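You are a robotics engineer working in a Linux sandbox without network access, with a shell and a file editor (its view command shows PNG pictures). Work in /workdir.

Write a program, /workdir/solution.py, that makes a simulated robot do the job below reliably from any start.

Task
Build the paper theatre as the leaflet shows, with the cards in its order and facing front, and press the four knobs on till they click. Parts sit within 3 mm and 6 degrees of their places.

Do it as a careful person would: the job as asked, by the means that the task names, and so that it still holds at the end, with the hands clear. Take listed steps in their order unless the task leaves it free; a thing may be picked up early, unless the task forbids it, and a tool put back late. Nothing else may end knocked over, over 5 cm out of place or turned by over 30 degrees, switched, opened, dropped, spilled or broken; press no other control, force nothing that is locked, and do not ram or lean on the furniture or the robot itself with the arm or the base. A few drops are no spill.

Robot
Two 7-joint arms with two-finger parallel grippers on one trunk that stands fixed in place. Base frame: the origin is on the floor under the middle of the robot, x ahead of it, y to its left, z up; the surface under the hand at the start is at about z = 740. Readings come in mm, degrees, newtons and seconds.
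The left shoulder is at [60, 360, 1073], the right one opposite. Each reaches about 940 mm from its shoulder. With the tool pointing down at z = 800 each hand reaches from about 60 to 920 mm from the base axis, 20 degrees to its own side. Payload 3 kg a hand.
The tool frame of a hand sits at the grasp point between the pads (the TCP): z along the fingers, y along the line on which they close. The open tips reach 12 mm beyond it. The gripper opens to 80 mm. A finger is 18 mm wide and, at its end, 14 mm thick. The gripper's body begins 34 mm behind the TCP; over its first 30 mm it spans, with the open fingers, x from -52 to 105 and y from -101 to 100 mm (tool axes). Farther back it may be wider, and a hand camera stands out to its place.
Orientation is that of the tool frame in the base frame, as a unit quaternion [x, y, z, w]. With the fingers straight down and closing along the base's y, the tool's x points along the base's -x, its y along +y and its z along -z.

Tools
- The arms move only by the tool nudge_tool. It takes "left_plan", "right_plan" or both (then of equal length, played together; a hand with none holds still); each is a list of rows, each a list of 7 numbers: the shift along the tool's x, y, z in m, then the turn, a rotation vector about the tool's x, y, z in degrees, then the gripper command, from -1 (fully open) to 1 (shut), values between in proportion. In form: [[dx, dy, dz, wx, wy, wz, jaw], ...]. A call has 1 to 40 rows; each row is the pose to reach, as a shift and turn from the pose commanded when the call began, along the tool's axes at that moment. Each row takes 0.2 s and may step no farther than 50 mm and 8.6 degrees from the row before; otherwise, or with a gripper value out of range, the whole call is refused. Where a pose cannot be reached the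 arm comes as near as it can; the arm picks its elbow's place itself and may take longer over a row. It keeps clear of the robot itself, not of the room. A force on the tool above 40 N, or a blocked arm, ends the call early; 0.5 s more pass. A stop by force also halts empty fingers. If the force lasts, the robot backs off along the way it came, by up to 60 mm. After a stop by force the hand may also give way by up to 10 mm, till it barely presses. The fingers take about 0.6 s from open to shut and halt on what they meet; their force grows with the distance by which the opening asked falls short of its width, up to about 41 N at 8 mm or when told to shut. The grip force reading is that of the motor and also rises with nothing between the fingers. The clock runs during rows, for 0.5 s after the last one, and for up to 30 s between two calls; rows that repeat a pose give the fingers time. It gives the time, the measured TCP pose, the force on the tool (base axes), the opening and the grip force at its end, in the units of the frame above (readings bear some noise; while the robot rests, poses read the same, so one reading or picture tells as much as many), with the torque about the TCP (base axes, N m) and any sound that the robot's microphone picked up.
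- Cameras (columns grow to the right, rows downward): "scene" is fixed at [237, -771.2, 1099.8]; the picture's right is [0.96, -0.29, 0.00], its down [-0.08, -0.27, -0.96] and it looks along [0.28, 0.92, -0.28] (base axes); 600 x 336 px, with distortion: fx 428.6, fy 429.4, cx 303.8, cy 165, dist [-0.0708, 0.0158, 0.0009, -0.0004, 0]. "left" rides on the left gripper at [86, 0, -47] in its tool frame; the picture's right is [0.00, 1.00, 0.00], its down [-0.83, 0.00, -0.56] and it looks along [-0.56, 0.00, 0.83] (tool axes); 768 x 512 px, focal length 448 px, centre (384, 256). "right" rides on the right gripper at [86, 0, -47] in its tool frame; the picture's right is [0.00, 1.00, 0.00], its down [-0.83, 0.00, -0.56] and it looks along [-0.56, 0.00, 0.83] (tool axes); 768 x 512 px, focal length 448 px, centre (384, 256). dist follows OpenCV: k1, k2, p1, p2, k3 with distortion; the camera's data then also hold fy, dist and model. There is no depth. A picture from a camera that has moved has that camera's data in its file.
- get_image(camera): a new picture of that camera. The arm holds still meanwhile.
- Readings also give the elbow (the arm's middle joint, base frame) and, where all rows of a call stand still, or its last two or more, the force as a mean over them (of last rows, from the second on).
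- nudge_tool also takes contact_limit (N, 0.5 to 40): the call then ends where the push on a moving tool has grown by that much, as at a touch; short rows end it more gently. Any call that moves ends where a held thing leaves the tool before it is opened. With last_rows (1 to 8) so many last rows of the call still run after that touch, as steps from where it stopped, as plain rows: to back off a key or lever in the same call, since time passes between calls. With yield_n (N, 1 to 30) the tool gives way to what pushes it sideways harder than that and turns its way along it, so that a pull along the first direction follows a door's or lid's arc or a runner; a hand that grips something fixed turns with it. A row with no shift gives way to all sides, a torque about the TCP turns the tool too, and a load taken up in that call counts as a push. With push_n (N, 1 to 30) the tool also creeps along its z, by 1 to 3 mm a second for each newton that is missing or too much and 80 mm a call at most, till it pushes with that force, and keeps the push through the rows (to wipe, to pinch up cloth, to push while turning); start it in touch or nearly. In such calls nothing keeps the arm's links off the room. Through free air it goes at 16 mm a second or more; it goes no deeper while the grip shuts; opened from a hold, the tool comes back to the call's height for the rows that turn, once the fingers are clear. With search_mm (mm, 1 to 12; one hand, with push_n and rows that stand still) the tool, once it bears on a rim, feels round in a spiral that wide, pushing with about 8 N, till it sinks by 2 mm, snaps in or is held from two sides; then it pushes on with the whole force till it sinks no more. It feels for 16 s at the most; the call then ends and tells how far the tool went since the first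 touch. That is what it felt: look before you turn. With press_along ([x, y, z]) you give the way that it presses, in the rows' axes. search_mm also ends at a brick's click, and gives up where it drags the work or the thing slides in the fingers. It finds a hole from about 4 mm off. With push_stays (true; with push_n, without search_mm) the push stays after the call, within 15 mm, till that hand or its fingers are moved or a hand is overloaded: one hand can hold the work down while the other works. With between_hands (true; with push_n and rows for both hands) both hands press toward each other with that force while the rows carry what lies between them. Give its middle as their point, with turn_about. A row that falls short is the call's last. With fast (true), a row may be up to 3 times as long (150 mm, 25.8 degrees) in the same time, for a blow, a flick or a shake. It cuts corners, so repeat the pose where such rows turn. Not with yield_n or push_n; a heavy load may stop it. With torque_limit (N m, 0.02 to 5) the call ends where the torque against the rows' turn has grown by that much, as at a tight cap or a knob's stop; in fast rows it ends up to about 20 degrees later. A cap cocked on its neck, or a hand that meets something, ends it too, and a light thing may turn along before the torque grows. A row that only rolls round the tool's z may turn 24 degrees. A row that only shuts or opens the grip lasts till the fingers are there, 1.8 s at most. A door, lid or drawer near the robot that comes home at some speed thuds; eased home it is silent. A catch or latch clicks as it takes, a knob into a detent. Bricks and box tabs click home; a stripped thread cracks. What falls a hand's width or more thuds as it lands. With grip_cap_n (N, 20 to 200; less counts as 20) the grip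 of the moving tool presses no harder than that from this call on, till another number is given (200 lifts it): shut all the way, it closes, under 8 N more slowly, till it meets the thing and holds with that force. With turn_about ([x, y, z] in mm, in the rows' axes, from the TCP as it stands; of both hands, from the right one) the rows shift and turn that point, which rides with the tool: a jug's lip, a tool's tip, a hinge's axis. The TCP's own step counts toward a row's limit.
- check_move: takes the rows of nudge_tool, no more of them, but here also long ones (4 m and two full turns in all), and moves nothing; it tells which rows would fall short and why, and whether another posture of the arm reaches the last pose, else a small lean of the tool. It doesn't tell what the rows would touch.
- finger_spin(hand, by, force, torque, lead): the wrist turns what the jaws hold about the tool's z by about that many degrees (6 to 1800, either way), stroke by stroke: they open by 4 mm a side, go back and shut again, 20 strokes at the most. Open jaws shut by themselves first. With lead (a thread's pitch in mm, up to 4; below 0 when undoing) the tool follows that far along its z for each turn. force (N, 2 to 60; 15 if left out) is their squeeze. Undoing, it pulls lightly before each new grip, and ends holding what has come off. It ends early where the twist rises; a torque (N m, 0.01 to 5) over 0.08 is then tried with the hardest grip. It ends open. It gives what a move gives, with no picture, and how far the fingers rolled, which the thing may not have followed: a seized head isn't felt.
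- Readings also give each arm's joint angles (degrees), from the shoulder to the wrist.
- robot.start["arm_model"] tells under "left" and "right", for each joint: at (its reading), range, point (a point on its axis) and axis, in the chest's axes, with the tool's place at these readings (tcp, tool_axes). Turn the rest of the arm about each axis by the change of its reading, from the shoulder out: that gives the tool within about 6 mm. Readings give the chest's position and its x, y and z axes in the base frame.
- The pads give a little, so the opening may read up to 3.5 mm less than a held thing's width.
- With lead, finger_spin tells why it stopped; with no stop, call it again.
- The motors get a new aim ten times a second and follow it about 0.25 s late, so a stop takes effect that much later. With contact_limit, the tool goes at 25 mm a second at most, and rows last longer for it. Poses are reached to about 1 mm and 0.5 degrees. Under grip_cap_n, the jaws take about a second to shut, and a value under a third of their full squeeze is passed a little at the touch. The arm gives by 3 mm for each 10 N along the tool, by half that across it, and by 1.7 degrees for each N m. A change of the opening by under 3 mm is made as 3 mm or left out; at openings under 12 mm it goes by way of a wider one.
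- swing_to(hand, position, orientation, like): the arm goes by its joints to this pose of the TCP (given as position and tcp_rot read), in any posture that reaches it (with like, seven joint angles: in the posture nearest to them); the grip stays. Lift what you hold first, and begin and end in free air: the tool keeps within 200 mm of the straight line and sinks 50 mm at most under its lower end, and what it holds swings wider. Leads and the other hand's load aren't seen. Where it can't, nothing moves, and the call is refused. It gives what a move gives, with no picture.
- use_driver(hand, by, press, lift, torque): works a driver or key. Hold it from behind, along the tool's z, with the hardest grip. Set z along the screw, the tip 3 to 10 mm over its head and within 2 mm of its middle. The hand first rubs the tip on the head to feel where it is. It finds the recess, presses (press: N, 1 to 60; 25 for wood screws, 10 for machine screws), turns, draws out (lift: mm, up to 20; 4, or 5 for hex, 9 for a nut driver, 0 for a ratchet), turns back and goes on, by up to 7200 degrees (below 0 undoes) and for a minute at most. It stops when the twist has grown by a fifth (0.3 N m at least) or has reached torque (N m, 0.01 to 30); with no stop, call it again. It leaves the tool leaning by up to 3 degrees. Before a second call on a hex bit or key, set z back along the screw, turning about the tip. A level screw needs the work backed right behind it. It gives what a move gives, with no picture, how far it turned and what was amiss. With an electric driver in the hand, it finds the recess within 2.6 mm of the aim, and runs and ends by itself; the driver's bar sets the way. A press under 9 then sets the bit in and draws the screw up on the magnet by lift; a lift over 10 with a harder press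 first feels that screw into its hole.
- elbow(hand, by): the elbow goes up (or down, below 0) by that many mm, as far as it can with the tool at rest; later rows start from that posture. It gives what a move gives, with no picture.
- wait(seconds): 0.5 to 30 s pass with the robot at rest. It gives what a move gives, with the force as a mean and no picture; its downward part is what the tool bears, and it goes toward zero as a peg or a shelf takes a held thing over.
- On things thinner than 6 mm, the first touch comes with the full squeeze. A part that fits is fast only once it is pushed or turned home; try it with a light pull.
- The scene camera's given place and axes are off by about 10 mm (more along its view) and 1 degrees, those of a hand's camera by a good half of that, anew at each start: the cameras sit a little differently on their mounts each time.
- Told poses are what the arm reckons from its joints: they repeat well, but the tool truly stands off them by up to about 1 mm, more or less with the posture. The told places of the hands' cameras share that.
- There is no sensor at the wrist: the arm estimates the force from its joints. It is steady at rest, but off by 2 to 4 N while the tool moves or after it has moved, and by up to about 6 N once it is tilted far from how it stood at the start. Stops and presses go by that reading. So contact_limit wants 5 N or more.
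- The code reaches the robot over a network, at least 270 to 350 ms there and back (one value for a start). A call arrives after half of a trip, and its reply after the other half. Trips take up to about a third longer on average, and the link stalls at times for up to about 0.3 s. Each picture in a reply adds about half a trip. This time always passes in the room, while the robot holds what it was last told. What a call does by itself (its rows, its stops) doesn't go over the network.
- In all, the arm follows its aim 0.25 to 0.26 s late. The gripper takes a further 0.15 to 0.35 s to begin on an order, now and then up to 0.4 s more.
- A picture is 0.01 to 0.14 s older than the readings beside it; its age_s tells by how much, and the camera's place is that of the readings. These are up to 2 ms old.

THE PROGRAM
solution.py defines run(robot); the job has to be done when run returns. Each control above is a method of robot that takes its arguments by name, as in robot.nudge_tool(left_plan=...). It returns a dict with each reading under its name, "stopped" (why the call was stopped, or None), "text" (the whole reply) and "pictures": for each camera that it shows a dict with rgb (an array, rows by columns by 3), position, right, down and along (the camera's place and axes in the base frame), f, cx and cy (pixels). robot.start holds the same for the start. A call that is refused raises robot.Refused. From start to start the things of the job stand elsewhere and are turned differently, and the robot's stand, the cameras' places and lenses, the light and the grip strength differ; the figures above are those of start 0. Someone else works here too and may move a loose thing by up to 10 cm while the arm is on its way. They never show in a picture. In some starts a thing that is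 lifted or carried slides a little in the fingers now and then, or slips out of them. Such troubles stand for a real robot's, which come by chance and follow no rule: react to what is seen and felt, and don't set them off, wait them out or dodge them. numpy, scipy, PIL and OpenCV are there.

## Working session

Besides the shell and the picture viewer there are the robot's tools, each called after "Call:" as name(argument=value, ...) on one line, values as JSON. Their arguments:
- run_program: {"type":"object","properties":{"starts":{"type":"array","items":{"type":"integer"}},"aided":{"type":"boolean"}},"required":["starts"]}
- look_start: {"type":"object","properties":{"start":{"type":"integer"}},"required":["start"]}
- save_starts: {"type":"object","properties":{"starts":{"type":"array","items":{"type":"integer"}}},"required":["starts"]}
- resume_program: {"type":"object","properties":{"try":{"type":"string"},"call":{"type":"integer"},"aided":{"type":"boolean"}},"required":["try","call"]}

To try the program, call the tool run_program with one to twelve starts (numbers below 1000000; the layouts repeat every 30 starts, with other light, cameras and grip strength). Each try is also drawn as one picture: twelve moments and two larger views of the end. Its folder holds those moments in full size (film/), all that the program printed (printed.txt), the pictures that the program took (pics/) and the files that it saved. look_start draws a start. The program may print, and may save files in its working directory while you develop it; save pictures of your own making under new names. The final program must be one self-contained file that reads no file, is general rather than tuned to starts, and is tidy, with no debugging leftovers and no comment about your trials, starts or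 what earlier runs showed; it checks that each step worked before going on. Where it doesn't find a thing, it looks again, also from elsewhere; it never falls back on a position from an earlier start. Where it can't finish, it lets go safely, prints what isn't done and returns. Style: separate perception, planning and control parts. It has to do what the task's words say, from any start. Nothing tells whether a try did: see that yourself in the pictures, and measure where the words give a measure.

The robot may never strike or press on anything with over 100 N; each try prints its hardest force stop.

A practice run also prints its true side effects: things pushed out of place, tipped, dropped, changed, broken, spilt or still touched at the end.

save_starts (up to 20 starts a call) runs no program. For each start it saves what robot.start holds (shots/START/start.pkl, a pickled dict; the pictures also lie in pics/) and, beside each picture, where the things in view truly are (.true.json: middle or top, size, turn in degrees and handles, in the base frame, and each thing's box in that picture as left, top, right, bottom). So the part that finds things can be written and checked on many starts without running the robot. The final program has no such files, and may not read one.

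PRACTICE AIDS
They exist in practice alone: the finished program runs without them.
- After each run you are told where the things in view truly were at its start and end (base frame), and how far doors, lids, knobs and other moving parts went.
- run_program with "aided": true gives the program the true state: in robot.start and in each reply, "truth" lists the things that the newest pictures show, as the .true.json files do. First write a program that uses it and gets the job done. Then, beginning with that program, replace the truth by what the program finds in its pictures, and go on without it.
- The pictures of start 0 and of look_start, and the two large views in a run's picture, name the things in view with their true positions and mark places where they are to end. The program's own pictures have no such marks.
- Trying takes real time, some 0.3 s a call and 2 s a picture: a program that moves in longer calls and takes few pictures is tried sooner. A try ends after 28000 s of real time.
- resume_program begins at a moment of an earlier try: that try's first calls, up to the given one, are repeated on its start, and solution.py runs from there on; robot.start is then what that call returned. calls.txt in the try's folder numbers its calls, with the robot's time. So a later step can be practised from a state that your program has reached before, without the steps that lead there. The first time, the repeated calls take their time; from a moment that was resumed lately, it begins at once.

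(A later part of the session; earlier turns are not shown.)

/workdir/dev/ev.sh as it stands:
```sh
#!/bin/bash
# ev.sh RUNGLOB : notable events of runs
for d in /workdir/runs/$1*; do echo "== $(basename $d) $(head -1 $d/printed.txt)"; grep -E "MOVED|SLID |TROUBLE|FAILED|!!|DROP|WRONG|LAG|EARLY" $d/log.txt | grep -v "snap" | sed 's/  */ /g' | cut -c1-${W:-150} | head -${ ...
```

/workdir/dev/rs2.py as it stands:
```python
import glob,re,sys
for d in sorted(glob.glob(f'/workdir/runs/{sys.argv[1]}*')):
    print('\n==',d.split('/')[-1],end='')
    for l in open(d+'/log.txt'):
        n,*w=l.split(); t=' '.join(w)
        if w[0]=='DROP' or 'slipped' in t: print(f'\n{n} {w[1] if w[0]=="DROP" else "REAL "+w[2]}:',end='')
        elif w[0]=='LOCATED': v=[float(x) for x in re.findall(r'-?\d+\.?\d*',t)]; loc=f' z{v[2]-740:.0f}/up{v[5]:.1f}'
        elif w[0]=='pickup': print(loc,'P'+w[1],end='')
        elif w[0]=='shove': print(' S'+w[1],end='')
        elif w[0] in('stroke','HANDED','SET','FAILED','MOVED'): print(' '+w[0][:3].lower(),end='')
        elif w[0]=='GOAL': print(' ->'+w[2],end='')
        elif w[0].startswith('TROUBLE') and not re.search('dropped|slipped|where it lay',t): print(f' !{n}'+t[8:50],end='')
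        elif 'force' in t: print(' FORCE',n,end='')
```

Call:
run_program(starts=[164,165,166,167,168,169,170,171,172,173,174,175])

```text
start 164: the program ran to its end; ended at 641 s after 326 calls; force stops 0; side effects: none; picture: runs/037_start164/film.png
truly, at the start (base frame, mm): theatre stage middle [622.0, 44.0, 809.0], turned -92.0 degrees; side wall middle [752.0, -164.0, 801.0], turned -80.0 degrees; side wall middle [764.0, -233.0, 801.0], turned 100.0 degrees; sky card middle [785.0, 273.0, 795.0], turned -87.0 degrees; cloud card middle [578.0, 264.0, 795.0], turned -87.0 degrees; mountain card middle [702.0, 270.0, 795.0], turned -87.0 degrees; hill card middle [536.0, 262.0, 795.0], turned -87.0 degrees; lake card middle [662.0, 268.0, 795.0], turned -87.0 degrees; meadow card middle [743.0, 271.0, 795.0], turned -87.0 degrees; curtain card middle [620.0, 266.0, 795.0], turned -87.0 degrees; theatre roof middle [577.0, -223.0, 760.0], turned -90.0 degrees; tree figure middle [451.0, 1.0, 771.0], turned -104.0 degrees; house figure middle [477.0, 108.0, 767.0], turned -104.0 degrees; boat figure middle [464.0, 54.0, 769.0], turned -104.0 degrees; roof knob middle [469.0, -103.0, 759.0], turned -89.0 degrees; roof knob middle [470.0, -148.0, 759.0], turned -89.0 degrees
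truly, at the end (base frame, mm): theatre stage middle [623.0, 44.0, 809.0], turned -92.0 degrees; side wall middle [641.0, 112.0, 804.0], turned -92.0 degrees; side wall middle [637.0, -24.0, 804.0], turned 88.0 degrees; sky card middle [683.0, 42.0, 808.0], turned -92.0 degrees; cloud card middle [668.0, 42.0, 808.0], turned -92.0 degrees; mountain card middle [653.0, 43.0, 808.0], turned -92.0 degrees; hill card middle [638.0, 44.0, 808.0], turned -92.0 degrees; lake card middle [624.0, 44.0, 808.0], turned -92.0 degrees; meadow card middle [609.0, 45.0, 808.0], turned -92.0 degrees; curtain card middle [594.0, 46.0, 808.0], turned -92.0 degrees; theatre roof middle [638.0, 44.0, 880.0], turned -92.0 degrees; tree figure middle [562.0, 98.0, 775.0], turned -92.0 degrees; house figure middle [560.0, 46.0, 771.0], turned -92.0 degrees; boat figure middle [559.0, -6.0, 773.0], turned -91.0 degrees; roof knob middle [599.0, 123.0, 877.0], turned -62.0 degrees; roof knob middle [594.0, -33.0, 877.0], turned -92.0 degrees
The theatre is built.
real 700 cpu 48

start 165: the program ran to its end; ended at 791 s after 359 calls; force stops 0; side effects: none; picture: runs/037_start165/film.png
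truly, at the start (base frame, mm): theatre stage middle [671.0, -8.0, 809.0], turned 107.0 degrees; side wall middle [794.0, -222.0, 801.0], turned -77.0 degrees; side wall middle [809.0, -290.0, 801.0], turned 103.0 degrees; sky card middle [836.0, 200.0, 795.0], turned -97.0 degrees; cloud card middle [631.0, 225.0, 795.0], turned -97.0 degrees; mountain card middle [755.0, 210.0, 795.0], turned -97.0 degrees; hill card middle [589.0, 230.0, 795.0], turned -97.0 degrees; lake card middle [714.0, 215.0, 795.0], turned -97.0 degrees; meadow card middle [795.0, 205.0, 795.0], turned -97.0 degrees; curtain card middle [673.0, 220.0, 795.0], turned -97.0 degrees; theatre roof middle [617.0, -261.0, 760.0], turned -93.0 degrees; tree figure middle [502.0, -95.0, 771.0], turned -104.0 degrees; house figure middle [528.0, 12.0, 767.0], turned -104.0 degrees; boat figure middle [515.0, -42.0, 769.0], turned -104.0 degrees; roof knob middle [493.0, -188.0, 759.0], turned -92.0 degrees; roof knob middle [491.0, -233.0, 759.0], turned -92.0 degrees
truly, at the end (base frame, mm): theatre stage middle [671.0, -6.0, 809.0], turned 107.0 degrees; side wall middle [636.0, 54.0, 804.0], turned -73.0 degrees; side wall middle [676.0, -75.0, 804.0], turned 107.0 degrees; sky card middle [613.0, -25.0, 808.0], turned 107.0 degrees; cloud card middle [628.0, -20.0, 808.0], turned 107.0 degrees; mountain card middle [642.0, -16.0, 808.0], turned 107.0 degrees; hill card middle [656.0, -10.0, 808.0], turned 107.0 degrees; lake card middle [670.0, -6.0, 808.0], turned 107.0 degrees; meadow card middle [685.0, -2.0, 808.0], turned 107.0 degrees; curtain card middle [699.0, 3.0, 808.0], turned 107.0 degrees; theatre roof middle [656.0, -11.0, 880.0], turned -73.0 degrees; tree figure middle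 [746.0, -37.0, 775.0], turned -73.0 degrees; house figure middle [731.0, 12.0, 771.0], turned -73.0 degrees; boat figure middle [715.0, 62.0, 773.0], turned -73.0 degrees; roof knob middle [593.0, 51.0, 877.0], turned -73.0 degrees; roof knob middle [674.0, 76.0, 877.0], turned -73.0 degrees
Setback: the knob is not in its place.
The theatre is built.
real 801 cpu 47

start 166: the program ran to its end; ended at 706 s after 342 calls; force stops 0; side effects: none; picture: runs/037_start166/film.png
truly, at the start (base frame, mm): theatre stage middle [619.0, 16.0, 809.0], turned -98.0 degrees; side wall middle [656.0, -179.0, 801.0], turned -84.0 degrees; side wall middle [664.0, -249.0, 801.0], turned 96.0 degrees; sky card middle [664.0, 226.0, 795.0], turned -93.0 degrees; cloud card middle [458.0, 237.0, 795.0], turned -93.0 degrees; mountain card middle [582.0, 230.0, 795.0], turned -93.0 degrees; hill card middle [416.0, 240.0, 795.0], turned -93.0 degrees; lake card middle [542.0, 233.0, 795.0], turned -93.0 degrees; meadow card middle [622.0, 228.0, 795.0], turned -93.0 degrees; curtain card middle [500.0, 235.0, 795.0], turned -93.0 degrees; theatre roof middle [513.0, -202.0, 760.0], turned -91.0 degrees; tree figure middle [412.0, -38.0, 771.0], turned -79.0 degrees; house figure middle [390.0, 70.0, 767.0], turned -79.0 degrees; boat figure middle [401.0, 16.0, 769.0], turned -79.0 degrees; roof knob middle [399.0, -120.0, 759.0], turned -84.0 degrees; roof knob middle [404.0, -165.0, 759.0], turned -84.0 degrees
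truly, at the end (base frame, mm): theatre stage middle [607.0, -4.0, 809.0], turned -98.0 degrees; side wall middle [633.0, 61.0, 804.0], turned -98.0 degrees; side wall middle [613.0, -73.0, 804.0], turned 82.0 degrees; sky card middle [667.0, -13.0, 808.0], turned -98.0 degrees; cloud card middle [653.0, -10.0, 808.0], turned -98.0 degrees; mountain card middle [638.0, -8.0, 808.0], turned -98.0 degrees; lake card middle [608.0, -4.0, 808.0], turned -98.0 degrees; meadow card middle [594.0, -2.0, 808.0], turned -99.0 degrees; curtain card middle [578.0, 0.0, 808.0], turned -99.0 degrees; theatre roof middle [623.0, -6.0, 880.0], turned -99.0 degrees; tree figure middle [553.0, 56.0, 775.0], turned -99.0 degrees; house figure middle [546.0, 5.0, 771.0], turned -98.0 degrees; boat figure middle [538.0, -47.0, 773.0], turned -98.0 degrees; roof knob middle [570.0, -77.0, 877.0], turned -98.0 degrees; roof knob middle [676.0, 65.0, 877.0], turned -68.0 degrees; roof knob middle [653.0, -89.0, 877.0], turned -68.0 degrees
The theatre is built.
real 719 cpu 39

start 167: the program ran to its end; ended at 848 s after 390 calls; force stops 0; side effects: none; picture: runs/037_start167/film.png
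truly, at the start (base frame, mm): theatre stage middle [793.0, -6.0, 809.0], turned 14.0 degrees; side wall middle [823.0, -189.0, 801.0], turned -97.0 degrees; side wall middle [814.0, -259.0, 801.0], turned 83.0 degrees; sky card middle [828.0, 247.0, 795.0], turned -85.0 degrees; cloud card middle [623.0, 229.0, 795.0], turned -85.0 degrees; mountain card middle [746.0, 240.0, 795.0], turned -85.0 degrees; hill card middle [581.0, 225.0, 795.0], turned -85.0 degrees; lake card middle [706.0, 236.0, 795.0], turned -85.0 degrees; meadow card middle [787.0, 243.0, 795.0], turned -85.0 degrees; curtain card middle [665.0, 233.0, 795.0], turned -85.0 degrees; theatre roof middle [664.0, -217.0, 760.0], turned -94.0 degrees; tree figure middle [548.0, -49.0, 771.0], turned -86.0 degrees; house figure middle [539.0, 61.0, 767.0], turned -86.0 degrees; boat figure middle [544.0, 6.0, 769.0], turned -86.0 degrees; roof knob middle [556.0, -192.0, 759.0], turned -92.0 degrees; roof knob middle [554.0, -237.0, 759.0], turned -92.0 degrees
truly, at the end (base frame, mm): theatre stage middle [678.0, -60.0, 809.0], turned 11.0 degrees; side wall middle [608.0, -56.0, 804.0], turned 11.0 degrees; side wall middle [742.0, -31.0, 804.0], turned -169.0 degrees; sky card middle [668.0, 1.0, 808.0], turned 11.0 degrees; cloud card middle [669.0, -14.0, 808.0], turned 10.0 degrees; mountain card middle [672.0, -29.0, 808.0], turned 10.0 degrees; hill card middle [676.0, -43.0, 808.0], turned 10.0 degrees; lake card middle [677.0, -58.0, 808.0], turned 10.0 degrees; meadow card middle [680.0, -73.0, 808.0], turned 10.0 degrees; curtain card middle [683.0, -88.0, 808.0], turned 10.0 degrees; theatre roof middle [675.0, -44.0, 880.0], turned -169.0 degrees; tree figure middle [638.0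, -130.0, 775.0], turned 11.0 degrees; house figure middle [690.0, -121.0, 771.0], turned 11.0 degrees; boat figure middle [741.0, -111.0, 773.0], turned 11.0 degrees; roof knob middle [607.0, -100.0, 877.0], turned -49.0 degrees; roof knob middle [591.0, -17.0, 877.0], turned -79.0 degrees
The theatre is built.
real 913 cpu 69

start 168: the program ran to its end; ended at 762 s after 344 calls; force stops 0; side effects: none; picture: runs/037_start168/film.png
truly, at the start (base frame, mm): theatre stage middle [694.0, 37.0, 809.0], turned -148.0 degrees; side wall middle [729.0, -181.0, 801.0], turned -64.0 degrees; side wall middle [759.0, -243.0, 801.0], turned 116.0 degrees; sky card middle [728.0, 279.0, 795.0], turned -84.0 degrees; cloud card middle [523.0, 259.0, 795.0], turned -84.0 degrees; mountain card middle [646.0, 271.0, 795.0], turned -84.0 degrees; hill card middle [481.0, 255.0, 795.0], turned -84.0 degrees; lake card middle [606.0, 267.0, 795.0], turned -84.0 degrees; meadow card middle [686.0, 275.0, 795.0], turned -84.0 degrees; curtain card middle [564.0, 263.0, 795.0], turned -84.0 degrees; theatre roof middle [561.0, -196.0, 760.0], turned 81.0 degrees; tree figure middle [522.0, 27.0, 771.0], turned -56.0 degrees; house figure middle [461.0, 119.0, 767.0], turned -56.0 degrees; boat figure middle [492.0, 73.0, 769.0], turned -56.0 degrees; roof knob middle [438.0, -86.0, 759.0], turned -89.0 degrees; roof knob middle [439.0, -131.0, 759.0], turned -89.0 degrees
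truly, at the end (base frame, mm): theatre stage middle [669.0, 7.0, 809.0], turned -157.0 degrees; side wall middle [612.0, -34.0, 804.0], turned 23.0 degrees; side wall middle [738.0, 19.0, 804.0], turned -157.0 degrees; sky card middle [692.0, -49.0, 808.0], turned -157.0 degrees; cloud card middle [686.0, -35.0, 808.0], turned -157.0 degrees; mountain card middle [681.0, -21.0, 808.0], turned -157.0 degrees; hill card middle [675.0, -7.0, 808.0], turned -157.0 degrees; lake card middle [669.0, 7.0, 808.0], turned -157.0 degrees; meadow card middle [664.0, 21.0, 808.0], turned -157.0 degrees; curtain card middle [658.0, 35.0, 808.0], turned -157.0 degrees; theatre roof middle [675.0, -8.0, 880.0], turned 23.0 degrees; roof knob middle [731.0, 61.0, 877.0], turned -67.0 degrees; roof knob middle [587.0, 1.0, 877.0], turned -67.0 degrees; roof knob middle [620.0, -76.0, 877.0], turned -97.0 degrees; roof knob middle [763.0, -16.0, 877.0], turned -98.0 degrees; purple brush pen middle [528.0, -563.0, 759.0], turned -90.0 degrees
The theatre is built.
real 813 cpu 55

start 169: the program ran to its end; ended at 936 s after 439 calls; force stops 0; side effects: none; picture: runs/037_start169/film.png
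truly, at the start (base frame, mm): theatre stage middle [736.0, -54.0, 809.0], turned -110.0 degrees; side wall middle [765.0, -265.0, 801.0], turned -58.0 degrees; side wall middle [803.0, -324.0, 801.0], turned 122.0 degrees; sky card middle [749.0, 153.0, 795.0], turned -91.0 degrees; cloud card middle [542.0, 157.0, 795.0], turned -91.0 degrees; mountain card middle [666.0, 155.0, 795.0], turned -91.0 degrees; hill card middle [500.0, 158.0, 795.0], turned -91.0 degrees; lake card middle [626.0, 156.0, 795.0], turned -91.0 degrees; meadow card middle [707.0, 154.0, 795.0], turned -91.0 degrees; curtain card middle [584.0, 157.0, 795.0], turned -91.0 degrees; theatre roof middle [614.0, -318.0, 760.0], turned -91.0 degrees; tree figure middle [514.0, -95.0, 771.0], turned -112.0 degrees; house figure middle [556.0, 7.0, 767.0], turned -112.0 degrees; boat figure middle [535.0, -44.0, 769.0], turned -112.0 degrees; roof knob middle [478.0, -229.0, 759.0], turned -90.0 degrees; roof knob middle [478.0, -274.0, 759.0], turned -90.0 degrees
truly, at the end (base frame, mm): theatre stage middle [679.0, -100.0, 809.0], turned -89.0 degrees; side wall middle [694.0, -31.0, 804.0], turned -89.0 degrees; side wall middle [697.0, -167.0, 804.0], turned 91.0 degrees; sky card middle [740.0, -98.0, 808.0], turned -89.0 degrees; cloud card middle [725.0, -99.0, 808.0], turned -89.0 degrees; mountain card middle [710.0, -98.0, 808.0], turned -88.0 degrees; hill card middle [695.0, -99.0, 808.0], turned -88.0 degrees; lake card middle [680.0, -99.0, 808.0], turned -89.0 degrees; meadow card middle [665.0, -100.0, 808.0], turned -88.0 degrees; curtain card middle [650.0, -99.0, 808.0], turned -88.0 degrees; theatre roof middle [695.0, -99.0, 880.0], turned -88.0 degrees; tree figure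 middle [616.0, -49.0, 775.0], turned -88.0 degrees; house figure middle [617.0, -101.0, 771.0], turned -89.0 degrees; boat figure middle [619.0, -153.0, 773.0], turned -89.0 degrees; roof knob middle [651.0, -22.0, 877.0], turned -89.0 degrees; roof knob middle [739.0, -176.0, 877.0], turned -118.0 degrees
Setback: the mountain slipped out of the fingers.
Setback: the mountain slipped out of the fingers.
The theatre is built.
real 950 cpu 71

start 170: the program ran to its end; ended at 726 s after 343 calls; force stops 0; side effects: none; picture: runs/037_start170/film.png
truly, at the start (base frame, mm): theatre stage middle [702.0, -102.0, 809.0], turned 155.0 degrees; side wall middle [763.0, -345.0, 801.0], turned -65.0 degrees; side wall middle [792.0, -408.0, 801.0], turned 115.0 degrees; sky card middle [796.0, 137.0, 795.0], turned -84.0 degrees; cloud card middle [591.0, 117.0, 795.0], turned -84.0 degrees; mountain card middle [714.0, 129.0, 795.0], turned -84.0 degrees; hill card middle [548.0, 112.0, 795.0], turned -84.0 degrees; lake card middle [674.0, 125.0, 795.0], turned -84.0 degrees; meadow card middle [754.0, 133.0, 795.0], turned -84.0 degrees; curtain card middle [632.0, 121.0, 795.0], turned -84.0 degrees; theatre roof middle [598.0, -385.0, 760.0], turned -89.0 degrees; tree figure middle [525.0, -180.0, 771.0], turned -93.0 degrees; house figure middle [530.0, -70.0, 767.0], turned -93.0 degrees; boat figure middle [528.0, -125.0, 769.0], turned -93.0 degrees; roof knob middle [485.0, -276.0, 759.0], turned -83.0 degrees; roof knob middle [490.0, -321.0, 759.0], turned -83.0 degrees
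truly, at the end (base frame, mm): theatre stage middle [722.0, -123.0, 809.0], turned 165.0 degrees; side wall middle [652.0, -121.0, 804.0], turned -15.0 degrees; side wall middle [783.0, -157.0, 804.0], turned 165.0 degrees; sky card middle [705.0, -182.0, 808.0], turned 165.0 degrees; cloud card middle [710.0, -168.0, 808.0], turned 165.0 degrees; mountain card middle [713.0, -153.0, 808.0], turned 165.0 degrees; hill card middle [718.0, -139.0, 808.0], turned 165.0 degrees; lake card middle [722.0, -124.0, 808.0], turned 165.0 degrees; meadow card middle [725.0, -110.0, 808.0], turned 165.0 degrees; curtain card middle [730.0, -96.0, 808.0], turned 165.0 degrees; theatre roof middle [718.0, -139.0, 880.0], turned 165.0 degrees; tree figure middle [788.0, -77.0, 775.0], turned 165.0 degrees; house figure middle [738.0, -64.0, 771.0], turned 165.0 degrees; boat figure middle [687.0, -50.0, 773.0], turned 165.0 degrees; roof knob middle [782.0, -200.0, 877.0], turned -135.0 degrees; roof knob middle [804.0, -119.0, 877.0], turned -15.0 degrees
The theatre is built.
real 753 cpu 44

start 171: the program ran to its end; ended at 715 s after 337 calls; force stops 0; side effects: none; picture: runs/037_start171/film.png
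truly, at the start (base frame, mm): theatre stage middle [523.0, -60.0, 809.0], turned 104.0 degrees; side wall middle [622.0, -301.0, 801.0], turned -98.0 degrees; side wall middle [613.0, -370.0, 801.0], turned 82.0 degrees; sky card middle [607.0, 178.0, 795.0], turned -83.0 degrees; cloud card middle [402.0, 151.0, 795.0], turned -83.0 degrees; mountain card middle [525.0, 167.0, 795.0], turned -83.0 degrees; hill card middle [360.0, 146.0, 795.0], turned -83.0 degrees; lake card middle [485.0, 162.0, 795.0], turned -83.0 degrees; meadow card middle [565.0, 172.0, 795.0], turned -83.0 degrees; curtain card middle [444.0, 157.0, 795.0], turned -83.0 degrees; theatre roof middle [458.0, -305.0, 760.0], turned -90.0 degrees; tree figure middle [364.0, -138.0, 771.0], turned -98.0 degrees; house figure middle [380.0, -29.0, 767.0], turned -98.0 degrees; boat figure middle [372.0, -84.0, 769.0], turned -98.0 degrees; roof knob middle [357.0, -214.0, 759.0], turned -88.0 degrees; roof knob middle [359.0, -259.0, 759.0], turned -88.0 degrees
truly, at the end (base frame, mm): theatre stage middle [545.0, -97.0, 809.0], turned 130.0 degrees; side wall middle [489.0, -55.0, 804.0], turned -49.0 degrees; side wall middle [577.0, -158.0, 804.0], turned 130.0 degrees; sky card middle [499.0, -136.0, 808.0], turned 130.0 degrees; cloud card middle [510.0, -126.0, 808.0], turned 130.0 degrees; mountain card middle [522.0, -117.0, 808.0], turned 130.0 degrees; hill card middle [534.0, -107.0, 808.0], turned 130.0 degrees; lake card middle [545.0, -98.0, 808.0], turned 130.0 degrees; meadow card middle [556.0, -87.0, 808.0], turned 131.0 degrees; curtain card middle [568.0, -78.0, 808.0], turned 131.0 degrees; theatre roof middle [534.0, -107.0, 880.0], turned -50.0 degrees; roof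 knob middle [515.0, -21.0, 877.0], turned -80.0 degrees; roof knob middle [451.0, -75.0, 877.0], turned -80.0 degrees; roof knob middle [552.0, -193.0, 877.0], turned -110.0 degrees; roof knob middle [616.0, -139.0, 877.0], turned -20.0 degrees; green brush pen middle [428.0, -553.0, 759.0], turned -90.0 degrees
The theatre is built.
real 726 cpu 42

start 172: the program ran to its end; ended at 721 s after 338 calls; force stops 0; side effects: none; picture: runs/037_start172/film.png
truly, at the start (base frame, mm): theatre stage middle [635.0, -18.0, 809.0], turned -12.0 degrees; side wall middle [656.0, -207.0, 801.0], turned -86.0 degrees; side wall middle [661.0, -277.0, 801.0], turned 94.0 degrees; sky card middle [663.0, 219.0, 795.0], turned -97.0 degrees; cloud card middle [458.0, 243.0, 795.0], turned -97.0 degrees; mountain card middle [581.0, 229.0, 795.0], turned -97.0 degrees; hill card middle [415.0, 248.0, 795.0], turned -97.0 degrees; lake card middle [541.0, 233.0, 795.0], turned -97.0 degrees; meadow card middle [621.0, 224.0, 795.0], turned -97.0 degrees; curtain card middle [499.0, 238.0, 795.0], turned -97.0 degrees; theatre roof middle [511.0, -258.0, 760.0], turned -89.0 degrees; roof knob middle [379.0, -100.0, 759.0], turned -88.0 degrees; roof knob middle [381.0, -145.0, 759.0], turned -88.0 degrees; roof knob middle [382.0, -190.0, 759.0], turned -88.0 degrees; roof knob middle [384.0, -235.0, 759.0], turned -88.0 degrees; wall holder middle [659.0, -242.0, 747.0], turned -86.0 degrees
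truly, at the end (base frame, mm): theatre stage middle [630.0, 13.0, 809.0], turned -2.0 degrees; side wall middle [563.0, 32.0, 804.0], turned -2.0 degrees; side wall middle [699.0, 27.0, 804.0], turned 178.0 degrees; sky card middle [633.0, 74.0, 808.0], turned -2.0 degrees; cloud card middle [633.0, 59.0, 808.0], turned -2.0 degrees; mountain card middle [631.0, 44.0, 808.0], turned -2.0 degrees; hill card middle [631.0, 30.0, 808.0], turned -2.0 degrees; lake card middle [630.0, 15.0, 808.0], turned -2.0 degrees; meadow card middle [630.0, 0.0, 808.0], turned -2.0 degrees; curtain card middle [629.0, -16.0, 808.0], turned -2.0 degrees; theatre roof middle [631.0, 30.0, 880.0], turned 178.0 degrees; roof knob middle [555.0, 74.0, 877.0], turned -92.0 degrees; roof knob middle [552.0, -10.0, 877.0], turned -92.0 degrees; roof knob middle [710.0, 69.0, 877.0], turned -62.0 degrees; roof knob middle [707.0, -15.0, 877.0], turned -92.0 degrees; red brush pen middle [477.0, -576.0, 759.0], turned -90.0 degrees
The theatre is built.
real 736 cpu 42

start 173: the program ran to its end; ended at 779 s after 343 calls; force stops 0; side effects: none; picture: runs/037_start173/film.png
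truly, at the start (base frame, mm): theatre stage middle [713.0, 99.0, 809.0], turned 93.0 degrees; side wall middle [765.0, -95.0, 801.0], turned -93.0 degrees; side wall middle [761.0, -165.0, 801.0], turned 87.0 degrees; sky card middle [692.0, 341.0, 795.0], turned -85.0 degrees; cloud card middle [486.0, 322.0, 795.0], turned -85.0 degrees; mountain card middle [610.0, 333.0, 795.0], turned -85.0 degrees; hill card middle [444.0, 318.0, 795.0], turned -85.0 degrees; lake card middle [570.0, 329.0, 795.0], turned -85.0 degrees; meadow card middle [650.0, 337.0, 795.0], turned -85.0 degrees; curtain card middle [528.0, 325.0, 795.0], turned -85.0 degrees; theatre roof middle [600.0, -159.0, 760.0], turned -78.0 degrees; tree figure middle [499.0, 73.0, 771.0], turned -100.0 degrees; house figure middle [518.0, 181.0, 767.0], turned -100.0 degrees; boat figure middle [509.0, 127.0, 769.0], turned -100.0 degrees; roof knob middle [463.0, 0.0, 759.0], turned -91.0 degrees; roof knob middle [462.0, -45.0, 759.0], turned -91.0 degrees
truly, at the end (base frame, mm): theatre stage middle [713.0, 99.0, 809.0], turned 92.0 degrees; side wall middle [695.0, 166.0, 804.0], turned -88.0 degrees; side wall middle [700.0, 31.0, 804.0], turned 92.0 degrees; sky card middle [652.0, 97.0, 808.0], turned 92.0 degrees; cloud card middle [667.0, 97.0, 808.0], turned 92.0 degrees; mountain card middle [683.0, 97.0, 808.0], turned 92.0 degrees; hill card middle [697.0, 99.0, 808.0], turned 92.0 degrees; lake card middle [712.0, 100.0, 808.0], turned 92.0 degrees; meadow card middle [728.0, 99.0, 808.0], turned 92.0 degrees; curtain card middle [743.0, 101.0, 808.0], turned 92.0 degrees; theatre roof middle [697.0, 98.0, 880.0], turned -88.0 degrees; tree figure middle [777.0, 50.0,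 775.0], turned -88.0 degrees; house figure middle [775.0, 102.0, 771.0], turned -88.0 degrees; roof knob middle [658.0, 19.0, 877.0], turned -88.0 degrees; roof knob middle [736.0, 178.0, 877.0], turned -58.0 degrees; roof knob middle [652.0, 175.0, 877.0], turned -58.0 degrees
The theatre is built.
real 809 cpu 45

start 174: the program ran to its end; ended at 723 s after 344 calls; force stops 0; side effects: none; picture: runs/037_start174/film.png
truly, at the start (base frame, mm): theatre stage middle [642.0, -99.0, 809.0], turned -104.0 degrees; side wall middle [754.0, -315.0, 801.0], turned -91.0 degrees; side wall middle [753.0, -385.0, 801.0], turned 89.0 degrees; sky card middle [718.0, 134.0, 795.0], turned -88.0 degrees; cloud card middle [512.0, 127.0, 795.0], turned -88.0 degrees; mountain card middle [636.0, 131.0, 795.0], turned -88.0 degrees; hill card middle [469.0, 125.0, 795.0], turned -88.0 degrees; lake card middle [595.0, 130.0, 795.0], turned -88.0 degrees; meadow card middle [676.0, 133.0, 795.0], turned -88.0 degrees; curtain card middle [554.0, 128.0, 795.0], turned -88.0 degrees; theatre roof middle [569.0, -320.0, 760.0], turned -89.0 degrees; tree figure middle [479.0, -119.0, 771.0], turned -76.0 degrees; house figure middle [453.0, -12.0, 767.0], turned -76.0 degrees; boat figure middle [466.0, -65.0, 769.0], turned -76.0 degrees; roof knob middle [454.0, -312.0, 759.0], turned -90.0 degrees; roof knob middle [454.0, -357.0, 759.0], turned -90.0 degrees
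truly, at the end (base frame, mm): theatre stage middle [608.0, -108.0, 809.0], turned -97.0 degrees; side wall middle [632.0, -43.0, 804.0], turned -97.0 degrees; side wall middle [616.0, -177.0, 804.0], turned 83.0 degrees; sky card middle [669.0, -115.0, 808.0], turned -97.0 degrees; cloud card middle [654.0, -114.0, 808.0], turned -97.0 degrees; mountain card middle [639.0, -112.0, 808.0], turned -97.0 degrees; hill card middle [624.0, -110.0, 808.0], turned -97.0 degrees; lake card middle [609.0, -108.0, 808.0], turned -97.0 degrees; meadow card middle [595.0, -106.0, 808.0], turned -97.0 degrees; curtain card middle [580.0, -105.0, 808.0], turned -97.0 degrees; theatre roof middle [624.0, -110.0, 880.0], turned -97.0 degrees; tree figure middle [553.0, -49.0, 775.0], turned -97.0 degrees; house figure middle [547.0, -101.0, 771.0], turned -97.0 degrees; boat figure middle [541.0, -153.0, 773.0], turned -97.0 degrees; roof knob middle [657.0, -192.0, 877.0], turned -148.0 degrees; roof knob middle [574.0, -182.0, 877.0], turned -36.0 degrees
The theatre is built.
real 749 cpu 47

start 175: the program ran to its end; ended at 717 s after 337 calls; force stops 0; side effects: none; picture: runs/037_start175/film.png
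truly, at the start (base frame, mm): theatre stage middle [692.0, -53.0, 809.0], turned -96.0 degrees; side wall middle [754.0, -240.0, 801.0], turned -83.0 degrees; side wall middle [763.0, -309.0, 801.0], turned 97.0 degrees; sky card middle [811.0, 170.0, 795.0], turned -94.0 degrees; cloud card middle [605.0, 184.0, 795.0], turned -94.0 degrees; mountain card middle [729.0, 176.0, 795.0], turned -94.0 degrees; hill card middle [563.0, 187.0, 795.0], turned -94.0 degrees; lake card middle [689.0, 178.0, 795.0], turned -94.0 degrees; meadow card middle [769.0, 173.0, 795.0], turned -94.0 degrees; curtain card middle [647.0, 181.0, 795.0], turned -94.0 degrees; theatre roof middle [600.0, -290.0, 760.0], turned -89.0 degrees; tree figure middle [488.0, -96.0, 771.0], turned -88.0 degrees; house figure middle [484.0, 14.0, 767.0], turned -88.0 degrees; boat figure middle [486.0, -41.0, 769.0], turned -88.0 degrees; roof knob middle [498.0, -215.0, 759.0], turned -95.0 degrees; roof knob middle [494.0, -260.0, 759.0], turned -95.0 degrees
truly, at the end (base frame, mm): theatre stage middle [656.0, -74.0, 809.0], turned -96.0 degrees; side wall middle [679.0, -8.0, 804.0], turned -96.0 degrees; side wall middle [665.0, -143.0, 804.0], turned 84.0 degrees; sky card middle [717.0, -79.0, 808.0], turned -96.0 degrees; cloud card middle [702.0, -78.0, 808.0], turned -96.0 degrees; mountain card middle [687.0, -76.0, 808.0], turned -96.0 degrees; hill card middle [672.0, -74.0, 808.0], turned -96.0 degrees; lake card middle [657.0, -74.0, 808.0], turned -96.0 degrees; meadow card middle [642.0, -72.0, 808.0], turned -96.0 degrees; curtain card middle [628.0, -71.0, 808.0], turned -96.0 degrees; theatre roof middle [671.0, -76.0, 880.0], turned -96.0 degrees; tree figure middle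 [600.0, -15.0, 775.0], turned -96.0 degrees; house figure middle [594.0, -67.0, 771.0], turned -96.0 degrees; boat figure middle [589.0, -119.0, 773.0], turned -96.0 degrees; roof knob middle [638.0, 6.0, 877.0], turned -66.0 degrees; roof knob middle [622.0, -148.0, 877.0], turned -126.0 degrees
The theatre is built.
real 744 cpu 42
```

```bash
cd /workdir; N=10 W=130 dev/ev.sh 037; python3 dev/rs2.py 037 | grep -v '^==.*[0-9]$'; cat dev/lg.sh
```

```text
== 037_start164 The theatre is built.
[119] LAG [-3.13 -0.88 -0.85 0.18 -0.11 0.56]
[268] LAG [-0.43 0.38 -8.41 0.1 -0.41 0.1 ]
[286] LAG [-0.95 0.32 -8. 0.06 -0.22 -0.08]
[304] LAG [-1.07 0.42 -8.41 -0.39 -0.04 0.07]
[322] LAG [-0.59 0.7 -8.54 -0.51 -0.14 0.11]
== 037_start165 Setback: the knob is not in its place.
[119] LAG [-1.22 0.17 -3.11 -0.35 0.17 0.38]
[121] LAG [-1.11 0.2 -3.02 -0.13 0.21 0.25]
[239] LAG [-2.2 0.09 -2.9 0. 0.23 0.11]
[272] LAG [-0.54 0.09 -9.24 -0.14 -0.05 -0.04]
[290] LAG [-0.74 0.22 -9.29 -0.11 -0.25 -0.01]
[305] TROUBLE the knob is not in its place
[337] LAG [-0.01 0. -8.63 0.12 -0.15 0.09]
[355] LAG [-0.62 -0.32 -9.02 -0.11 -0.26 -0.17]
== 037_start166 The theatre is built.
[37] LAG [ 0.36 -3.57 1.45 0.13 0.21 0.28]
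[130] LAG [ 2.89 1.11 -0.97 0.23 -0.34 0.34]
[149] LAG [-0.69 4.18 -2.93 -0.12 -0. -0.21]
[184] LAG [ 1.25 1.79 4.56 -0.15 0.33 -0.11]
[283] LAG [ 0.22 -0.09 -11.05 0.19 -0.11 -0.06]
[302] LAG [-0.88 -0.05 -8.18 -0.3 -0.11 -0.01]
[320] LAG [-0.77 0.41 -9.05 -0.39 -0.21 -0.1 ]
[338] LAG [-0.73 0.4 -8.46 -0.17 -0.47 -0.14]
== 037_start167 The theatre is built.
[55] MOVED stage True [4.41 5.89 0.03 0.13 0.06 4.12]
[81] MOVED stage True [ 5.07 -6.06 0.28 0.11 0.14 5.08]
[276] LAG [ 0.4 3.62 -1.88 0.09 -0.11 -0.34]
[295] LAG [-1.45 -0.23 -9.02 -0.18 -0.22 -0.14]
[314] LAG [-0.14 -0.11 -8.94 0.13 -0.08 0.14]
[318] LAG [-2.52 0.64 -2.94 0.11 0.23 -0.46]
[345] LAG [-0.82 -0.64 -9.08 0.24 -0.39 0.05]
[386] LAG [-0.81 0.18 -8.69 0.29 -0.28 0.15]
== 037_start168 The theatre is built.
[268] LAG [-2.99 -0.06 -1.25 0.23 0.23 -0.23]
[285] LAG [-0.95 0.12 -8.46 -0.04 -0.13 0.04]
[303] LAG [-0.95 0.27 -9.33 0.05 -0.11 0.1 ]
[321] LAG [-0.56 0.19 -7.15 -0.09 -0.35 -0.18]
[340] LAG [ 0.13 -0.23 -7.2 -0.06 -0.15 -0.25]
== 037_start169 Setback: the mountain slipped out of the fingers.
[52] LAG [-0.73 -0.34 -3.07 0.62 -0.05 0.02]
[137] LAG [-1.42 -0.5 2.86 -0.34 -0.23 0. ]
[179] !! stopped in row 10 (right hand): the held thing left the tool; the commanded pose is now the measured one thud 0.0
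[179] TROUBLE the mountain slipped out of the fingers
[206] !! stopped in row 1 (right hand): the held thing left the tool; the commanded pose is now the measured one None 2.4
[226] FAILED mountain 
[226] EARLY touch 15.029030295360258
[245] !! stopped in row 1 (right hand): the held thing left the tool; the commanded pose is now the measured one None 0.0
[245] TROUBLE the mountain slipped out of the fingers
[290] SLID hill [ 0.98 -0.14 3.12 -0.07 -0.53 -0.02]
== 037_start170 The theatre is built.
[285] LAG [-0.65 0.27 -8.91 -0.04 -0.17 -0.14]
[303] LAG [-0.5 -0.12 -9.23 0.02 0.05 -0.05]
[321] LAG [-0.55 -0.13 -8.38 0.19 -0.01 -0.09]
[339] LAG [-0.76 -0.19 -9.31 0.23 0.2 0.22]
== 037_start171 The theatre is built.
[274] LAG [-1.39 -0.15 -8.72 -0.23 -0.51 -0.02]
[296] LAG [-0.88 -0.44 -8.83 -0.15 -0.11 -0.26]
[314] LAG [ -0.9 -0.05 -10.01 -0.33 -0.27 -0.07]
[333] LAG [-0.23 0.03 -8.6 -0.07 0.1 -0.14]
== 037_start172 The theatre is built.
[276] LAG [ -0.32 -0.2 -10.33 0.41 0.14 -0.11]
[294] LAG [-0.13 -0.08 -9.64 0.26 -0.39 -0.12]
[299] LAG [-0.14 -2.79 -1.26 -0.11 0.06 0.11]
[314] LAG [ -0.63 0.11 -10.27 -0.22 0. -0.4 ]
[334] LAG [ 0.46 -0.44 -11.13 0.2 0.04 0.15]
== 037_start173 The theatre is built.
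[99] LAG [ 1.91 -2.33 0.03 -0.23 -0. -0.23]
[281] LAG [ -0.66 0.27 -10.07 0.03 -0.24 0.01]
[299] LAG [-0.43 -0.1 -7.77 -0.12 -0.38 -0.05]
[321] LAG [-0.98 0.11 -9.47 -0.07 -0.04 0.21]
[339] LAG [-0.64 0.2 -9.4 -0.33 -0.26 -0.04]
== 037_start174 The theatre is built.
[55] LAG [ 1.34 -0.92 2.7 -0.14 0.44 0.19]
[212] SLID lake [ 0.62 -0.03 4.94 0.01 -0.32 -0. ]
[286] LAG [-0.9 -0.34 -7.26 0.33 -0.07 0.16]
[304] LAG [-0.43 -0.27 -8.67 0.38 -0.1 -0.19]
[322] LAG [-0.62 -0.29 -7.12 0. -0.26 -0.07]
[340] LAG [-0.83 -0.1 -7.97 0. -0.05 0.18]
== 037_start175 The theatre is built.
[268] LAG [-0.76 0.12 -9.82 -0.24 -0.02 -0.08]
[287] LAG [-0.55 -0.23 -9.31 0.01 -0.38 -0.23]
[305] LAG [-0.2 -0.35 -9.31 0.24 -0.04 0.06]
[333] LAG [ 0.12 -0.72 -9.47 0.15 -0.49 0.13]

== 037_start164 FORCE [284]
== 037_start165 ![305]the knob is not in its place
== 037_start167 mov mov
[179] REAL mountain: z62/up0.9 P1.94 ->card fai
[245] REAL mountain:
== 037_start170 FORCE [301]
#!/bin/bash
# lg.sh RUN FROM TO
awk -v a=$2 -v b=$3 '{n=substr($1,2)+0; if(n>=a&&n<=b)print}' /workdir/runs/$1*/log.txt | sed 's/  */ /g' | grep -vE "${X:-zzzz}" | cut -c1-${W:-140}
```

```bash
cd /workdir; W=200 dev/lg.sh 037_start164 282 286; echo; W=200 dev/lg.sh 037_start170 299 303; echo; dev/lg.sh 037_start165 286 322; echo; X="  at |LAG" dev/lg.sh 037_start169 179 262
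```

```text
[283] follow stage 0.8 [-0.21 -0.08 -0.63 0.03 0.13 0.01]
[283] in hand [7.75 0.86] [ 0.38 -0.23 0.23 0.19 0.01 -0. ] | alt [10.2 0.87] [-1.36 1.77 0.09]
[283] at [ 0.45 -0.11 18.69 -0.21 0.07 0.18]
[284] !! stopped in row 5 (left hand): the force on the tool changed by as much as was asked; the commanded pose now lies on the row's line, as far along as the tool got snap 16.2
[284] lowered [-0.5 0.37 1.02 -0.08 0.03 0.17] [-3.5 0.7 -0.2] True {'heard': 'snap'}
[285] lowered [ 0.9 0.35 -2.18 0.04 -0.16 0.02] [-7.3 2.7 15. ] False {}
[286] LAG [-0.95 0.32 -8. 0.06 -0.22 -0.08]

[300] follow stage 0.78 [ 0.1 0.2 -0.53 0.01 0.07 0.15]
[300] follow figure stand 0.96 [ 0.55 0.41 0.02 -0.01 -0.02 -0.01]
[300] in hand [6.85 0.87] [ 0.04 0.05 -0.07 0. -0.01 -0. ] | alt [8.15 0.88] [-1.91 1.66 0.02]
[300] at [ 0.18 0.19 19.24 -0.1 0.07 0.04]
[301] !! stopped in row 5 (right hand): the force on the tool changed by as much as was asked; the commanded pose now lies on the row's line, as far along as the tool got snap 16.4
[301] lowered [-0.06 -0.12 0.85 -0.23 0.12 0.05] [ 1.2 2.3 -2.5] True {'heard': 'snap'}
[302] lowered [ 0.06 0.37 -0.85 -0.05 -0.02 0.05] [-6.9 -1.3 15.2] False {}
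[303] LAG [-0.5 -0.12 -9.23 0.02 0.05 -0.05]

[287] follow stage 0.82 [ 0.23 0.02 -0.12 -0.01 -0.05 0.01]
[287] in hand [7.2 0.76] [-0.2 -0.43 0.19 0.02 -0.01 -0. ] | alt [7.81 0.78] [0.02 0.05 0.06]
[287] at [ 1.12 0.32 18.91 0.1 -0.11 0.07]
[288] lowered [0.36 0.03 0.91 0.06 0. 0.11] [0.8 0.1 2.1] False {}
[289] !! None snap 16.1
[289] lowered [ 0.79 0.27 -0.79 0.2 -0.18 0.01] [-6. 2.3 17.3] False {'heard': 'snap'}
[290] LAG [-0.74 0.22 -9.29 -0.11 -0.25 -0.01]
[293] follow stage 0.81 [ 0.15 -0.09 -0.23 -0.07 -0.09 -0.06]
[293] VERIFY knob 0.52 [ 0.27 0.16 -0.46 -0.07 -0.02 -0. ]
[295] follow stage 0.87 [-0.67 -0.12 -0.44 -0.04 -0.09 -0.06]
[295] VERIFY knob 0.0 [ 0.27 0.16 -0.46 -0.07 -0.02 -0. ]
[297] follow stage 0.88 [ 0.24 0.05 -0.51 -0.13 -0.02 0.03]
[297] VERIFY knob 0.0 [ 0.27 0.16 -0.46 -0.07 -0.02 -0. ]
[299] follow stage 0.91 [ 0.17 -0.45 -0.64 -0.13 -0.06 -0. ]
[299] VERIFY knob 0.0 [ 0.27 0.16 -0.46 -0.07 -0.02 -0. ]
[301] follow stage 0.9 [ 0.43 -0.26 -0.39 -0.12 -0.12 0. ]
[301] VERIFY knob 0.0 [ 0.27 0.16 -0.46 -0.07 -0.02 -0. ]
[303] follow stage 0.9 [-0.89 0.56 -0.84 -0.1 -0.11 -0.01]
[303] VERIFY knob 0.0 [ 0.27 0.16 -0.46 -0.07 -0.02 -0. ]
[305] follow stage 0.88 [ 0.17 0.09 -0.96 -0.06 -0.08 -0.07]
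[305] VERIFY knob 0.0 [ 0.27 0.16 -0.46 -0.07 -0.02 -0. ]
[305] TROUBLE the knob is not in its place
[313] follow stage 0.81 [ 0.09 0.06 0.01 -0.03 -0.08 -0.06]
[313] follow knob strip 0.87 [ 0.92 0.3 0.02 -0. -0. -0.43]
[313] follow figure stand 0.95 [ 0.35 0.18 -0.08 -0. -0.01 -0.01]
[313] LOCATED knob [672.06 73.69 877.29] up [-0.02 -0. 1. ] top towards [-0.02 0. ] [31.97 0.8 ]
[321] follow stage 0.83 [-0.04 0.12 -0.09 0.02 -0.04 0.13]
[321] follow card rack 0.99 [ 0.46 0.59 -0.51 -0.03 -0.02 -0.06]
[321] follow wall stand 0.97 [ 0.55 -0.67 -0.11 0. 0.02 0.3 ]
[321] follow knob strip 0.85 [-0.11 0.31 0.11 -0. -0.01 0.05]
[321] follow figure stand 0.93 [ 0.21 0. 0.13 -0. -0. 0.01]
[321] LOCATED knob [672.17 73.42 877.14] up [-0.01 0.01 1. ] top towards [-0.01 0.01] [31.74 0.85]
[321] PICK knob right 0.01 [ 0. 0. -15. -0. -0. -180.]

[179] !! stopped in row 10 (right hand): the held thing left the tool; the commanded pose is now the measured one thud 0.0
[179] TROUBLE the mountain slipped out of the fingers
[190] follow stage 0.86 [-0.15 -0.15 -0.17 -0.04 -0.07 -0.13]
[190] follow card rack 0.75 [-0.68 -0.44 -0.04 0.02 0.01 0.01]
[190] then 0.82 [-0.66 -0.5 -0.42 0.05 -0.07 0.03]
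[190] follow knob strip 0.84 [ 1.66 -0.79 0.03 0. -0.01 -0.01]
[190] follow figure stand 0.96 [ 0.57 0.38 -0.13 0. 0.02 0.22]
[190] LOCATED mountain [643.58 133.12 801.71] up [0. 0.49 0.87] top towards [-0.49 0.01] [63.76 0.9 ]
[198] follow stage 0.88 [ 0.32 -0.33 0.1 0.03 -0.04 0. ]
[198] LOCATED mountain [643.39 133.42 801.89] up [0. 0.49 0.87] top towards [-0.49 0.01] [65.79 0.81]
[198] pickup 1.94 ('right', array([ -55.67, 0. , -106. , -0. , -0. , -180. ]), -15, 21)
[202] near [54.94 56.33] [ 0.5 -0.16 -1.49 -0.12 -0.07 0.09]
[203] short -2.0 [ 1.2 -0.8 -1.4]
[206] !! stopped in row 1 (right hand): the held thing left the tool; the commanded pose is now the measured one None 2.4
[207] closed 2.0 [ 0.6 0.3 -1.8]
[208] up 2.0 [0.5 0.2 1.4] False
[209] up 2.0 [ 0.9 0.7 -1.4] False
[210] up 2.0 [ 0.3 -1.6 -2. ] False
[211] up 2.0 [ 1.2 -2. -1.7] False
[212] up 2.0 [ 3.3 -1.7 -0.5] False
[213] up 2.0 [ 1.1 3. -0.4] False
[214] up 2.0 [ 1.9 1. -1.8] False
[218] GAUGED 0.6 [ 0.92 -0.17 -6.76 -0.77 0.5 -0.12]
[218] GOAL 1.0 card rack [ -54.7 0. -97.25 -0.78 -0. -180. ]
[221] follow card rack 0.85 [-0.4 0.33 -1.17 -0.08 -0.03 -0.04]
[221] in hand [13.77 0.92] [ 1.01 -0.02 -6.68 -0.03 0.51 -0.01] | alt [13.74 0.92] [0.12 0.07 0. ]
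[221] at [ 0.05 0.31 154.18 0.23 0.11 -0.32]
[224] follow card rack 0.66 [-0.12 0.26 -0.67 -0.17 -0.06 0. ]
[224] then 0.89 [ 0.21 -0.11 -0.2 -0.03 -0.03 -0.03]
[224] in hand [13.54 0.91] [ 1.09 0.01 -6.65 -0.04 0.51 -0.01] | alt [13.48 0.91] [ 0.33 0.01 -0.04]
[224] at [ 0.2 -0.42 20.63 0.14 0.02 0.21]
[225] lowered [-0.21 -0.41 15.15 -0.26 0.9 0.37] [0.5 1.7 1. ] True {}
[226] FAILED mountain 
[226] EARLY touch 15.029030295360258
[227] follow card rack 0.94 [ 0.03 0.17 -0.51 -0.03 -0.02 -0.02]
[227] in hand [13.74 0.92] [ 1.2 -0.04 -6.77 -0.26 0.63 0.01] | alt [13.74 0.92] [ 0.48 -0.13 0.09]
[227] at [ 0.07 -0.81 15.36 -0.56 0.7 0.22]
[230] follow card rack 0.97 [ 0.15 -0.44 -0.26 -0.09 -0.02 0.09]
[230] in hand [13.82 0.92] [ 0.26 -0.02 -4.08 -0.12 0.4 -0. ] | alt [13.54 0.92] [-1.29 -0.71 -0.15]
[230] at [ -1.5 0.4 154.45 0.35 0.55 -0.27]
[233] follow card rack 0.8 [ 0. 0.09 -0.73 -0.06 -0.05 -0.08]
[233] in hand [13.5 0.91] [ 0.33 0. -4.11 -0.06 0.42 -0. ] | alt [13.58 0.91] [-1.04 -0.86 -0.19]
[233] at [ 1.21 -0.01 21.39 -0.02 -0.03 -0.21]
[234] lowered [-0.7 -0.19 1.18 -0.03 1.41 0.21] [-0.8 0.4 1.5] False {}
[237] follow card rack 0.82 [-0.04 -0.12 -0.36 -0.03 -0.05 0.07]
[237] VERIFY mountain 0.93 [-0.08 -0.11 -0.01 0.03 -0.01 0.14]
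[237] PICK mountain right 0.0 [ 0. 0. -100. -0. -0. -180.]
[239] follow card rack 0.78 [-0.12 0.14 -0.25 -0.05 -0.06 0.01]
[241] follow card rack 0.73 [ 0.05 0.1 -0.34 0.02 -0.08 0.01]
[241] then 0.76 [ 0.39 0.21 -0.23 0.01 -0.02 -0.23]
[241] focus 0.94 [-0.28 -0.32 0.01 -0.02 -0.06 0.37]
[243] gripped 1.5 37.6 [ 0.3 1.7 -1.1] [-0.06 -0.23 0.3 0.17 -0.08 0.02]
[245] !! stopped in row 1 (right hand): the held thing left the tool; the commanded pose is now the measured one None 0.0
[245] TROUBLE the mountain slipped out of the fingers
[256] follow card rack 0.96 [-0.5 -0.56 0.12 -0.14 0.04 0.08]
[256] follow figure stand 0.96 [ 0.22 -0.52 0.41 -0. -0.01 -0.02]
[256] LOCATED mountain [542.23 158.06 793.89] up [ 0. -0.07 1. ] top towards [ 0.07 -0. ] [46.64 0.9 ]
```

```bash
cd /workdir; grep -h "LOCATED wall" runs/*/log.txt -H | sed 's/  */ /g' | awk -F: '{k=$1} {print}' | cut -c6-110 | awk '{k=$1; sub(/:.*/,"",k); z=$6; if(k z!=p) print; p=k z}' | awk 'NR%2==0' | head -30; sed -n '/def gauge_load/,/^    def /p' src/40_scene.py; sed -n '/^HANDLING/,/^$/p' src/50_planning.py; cat dev/x_exp.py | head -30
```

```text
024_start141/log.txt:[8] LOCATED wall [ 606.49 -357.33 761.34] up [-0. 1. -0.] top towards [-0.13 -0.99] 
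024_start141/log.txt:[43] LOCATED wall [ 624.18 -344.55 761.62] up [-0. 1. 0.] top towards [-0.21 -0.98] 
024_start141/log.txt:[59] LOCATED wall [ 624.28 -344.47 761.13] up [-0. 1. 0.] top towards [-0.21 -0.98] 
026_start141/log.txt:[16] LOCATED wall [ 616.58 -380.97 761.33] up [-0. 1. 0.] top towards [-0.2 -0.98] [
027_start0/log.txt:[255] LOCATED wall [ 617.14 -119.97 788.92] up [-0. -0.58 0.81] top towards [-0.01 -0.
027_start0/log.txt:[287] LOCATED wall [ 590.25 -125.72 797.15] up [ 0. -0.57 -0.82] top towards [-0. 0.57
027_start12/log.txt:[406] LOCATED wall [ 658.72 -218.37 800.63] up [-0. 0.05 1. ] top towards [-0. 0.05] 
027_start17/log.txt:[248] LOCATED wall [ 864.26 -199.09 760.51] up [-0. 1. -0.] top towards [-0.28 -0.96]
027_start3/log.txt:[394] LOCATED wall [760.66 -83.25 767.26] up [0. 0.88 0.48] top towards [-0.25 0.84] [
027_start4/log.txt:[308] LOCATED wall [ 640.07 -491. 756. ] up [ 0.01 -0.99 -0.16] top towards [-0.34 -0.
027_start4/log.txt:[331] LOCATED wall [ 630.19 -447.27 758.37] up [ 0.01 -0.98 -0.21] top towards [-0.3 -
027_start4/log.txt:[354] LOCATED wall [ 624.66 -413. 761.46] up [-0. -1. 0.] top towards [-0.3 -0.95] [71
027_start4/log.txt:[377] LOCATED wall [ 607.49 -406.12 761.45] up [-0. -1. 0.] top towards [-0.31 -0.95] 
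027_start9/log.txt:[239] LOCATED wall [ 707.46 -282.52 802.56] up [0. 0.53 0.85] top towards [0.03 0.53] 
027_start9/log.txt:[281] LOCATED wall [ 622.39 -247.95 766.71] up [ 0.38 -0.92 0.01] top towards [-0.35 -
027_start9/log.txt:[365] LOCATED wall [ 524.43 -188.44 760.04] up [0.23 0.97 0.01] top towards [-0.08 -1.
029_start162/log.txt:[147] LOCATED wall [ 657.87 -150.11 800.22] up [-0. 0.05 1. ] top towards [ 0. -0.05
    def gauge_load(self, view, pads, fingers):
        """Fits a flat part in one hand, from far off, by a view of the other hand. Tells whether the view shows it."""
        guesses = [pose((x, 0, z), (0, turn, 0)) for turn in (0, -10, 10, -22, 22, -38, 38)
                   for x, z in ((0, 0), (0, 6), (0, -6), (6, 0), (-6, 0), (0, 13))]
        share = best_fit(view, self.things + [fingers], pads, guesses, (4, 1, 4, 2, 8, 2), 8, enough=0.85)
        found = offset(pose(), pads.local) * (1, 0, 1, 0, 1, 0) * (share > 0.55)
        log("   GAUGED", round(share, 2), offset(pose(), pads.local))  # DEV
        pads.local = pads.seat = pose(found[:3], found[3:])
        return share > 0.55

    def name_parts(self, view, stand):


def _tr(arm, p):
    T = [t for t in arm.robot.get_image(camera='right')['truth'] if 'side wall' in t['name']]
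    t = min(T, key=lambda t: length(t['centre'] - p)); return t['centre'], t['yaw'], t.get('tilt'), arm.width
def _build(b):
    S, sc = b.site, b.scene
    S.survey()
    for a in S.arms.values(): a.aim, a.opening = a.pose, a.width
    arm = S.arms['right']; part = sc.lost[0]; R = Rescue(b.handler, part); m = R.middle
    P = part.pose; edge = apply(P, (0, -9, 112)); out = unit(P[:3, 2] * (1, 1, 0)); side = np.cross(out, (0, 0, 1))
    yaw = np.degrees(np.arctan2(out[1], out[0])) + 90
    def hand(edge, skew, opening, depth):
        return pose(edge, -(90 - skew) * side) @ upright(0, 0, 0, yaw) @ DOWN @ pose((0, opening / 2, depth - TIP))
    arm.opening = 78; h = hand(edge, 57, 78, 8.7); o = pose(8 * out)
    S.go(arm, o @ h); arm.touch_down(o @ raised(h, 3), o @ raised(h, -2)); dz = arm.aim[2, 3] - h[2, 3]; log('down', dz, arm.force)
    dz = max(dz, -0.7); arm.creep(o @ raised(h, dz), pose(-4 * out) @ raised(h, dz)); log('in', _tr(arm, m))
    pivot = edge - 102 * out
    for a in (2, 4, 7, 10, 14, 18, 24):
        e = apply(about(pivot, a * side), edge) - (4 + a / 3) * out
        arm.creep(hand(e, 57 - a, 78, 8.7)); log(a, _tr(arm, m))
    for o in (60, 42, 24):
        arm.opening = o; arm.move(arm.aim); log(o, _tr(arm, m))
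    arm.grip(0); log('shut', _tr(arm, m)); arm.creep(raised(arm.aim, 60), limit=15); log('up', _tr(arm, m))
Builder.build = _build
Builder.free_hands = lambda b: None
Site_park = Site.park
Site.park = lambda s, but=None: Site_park(s, but) if but else None
```

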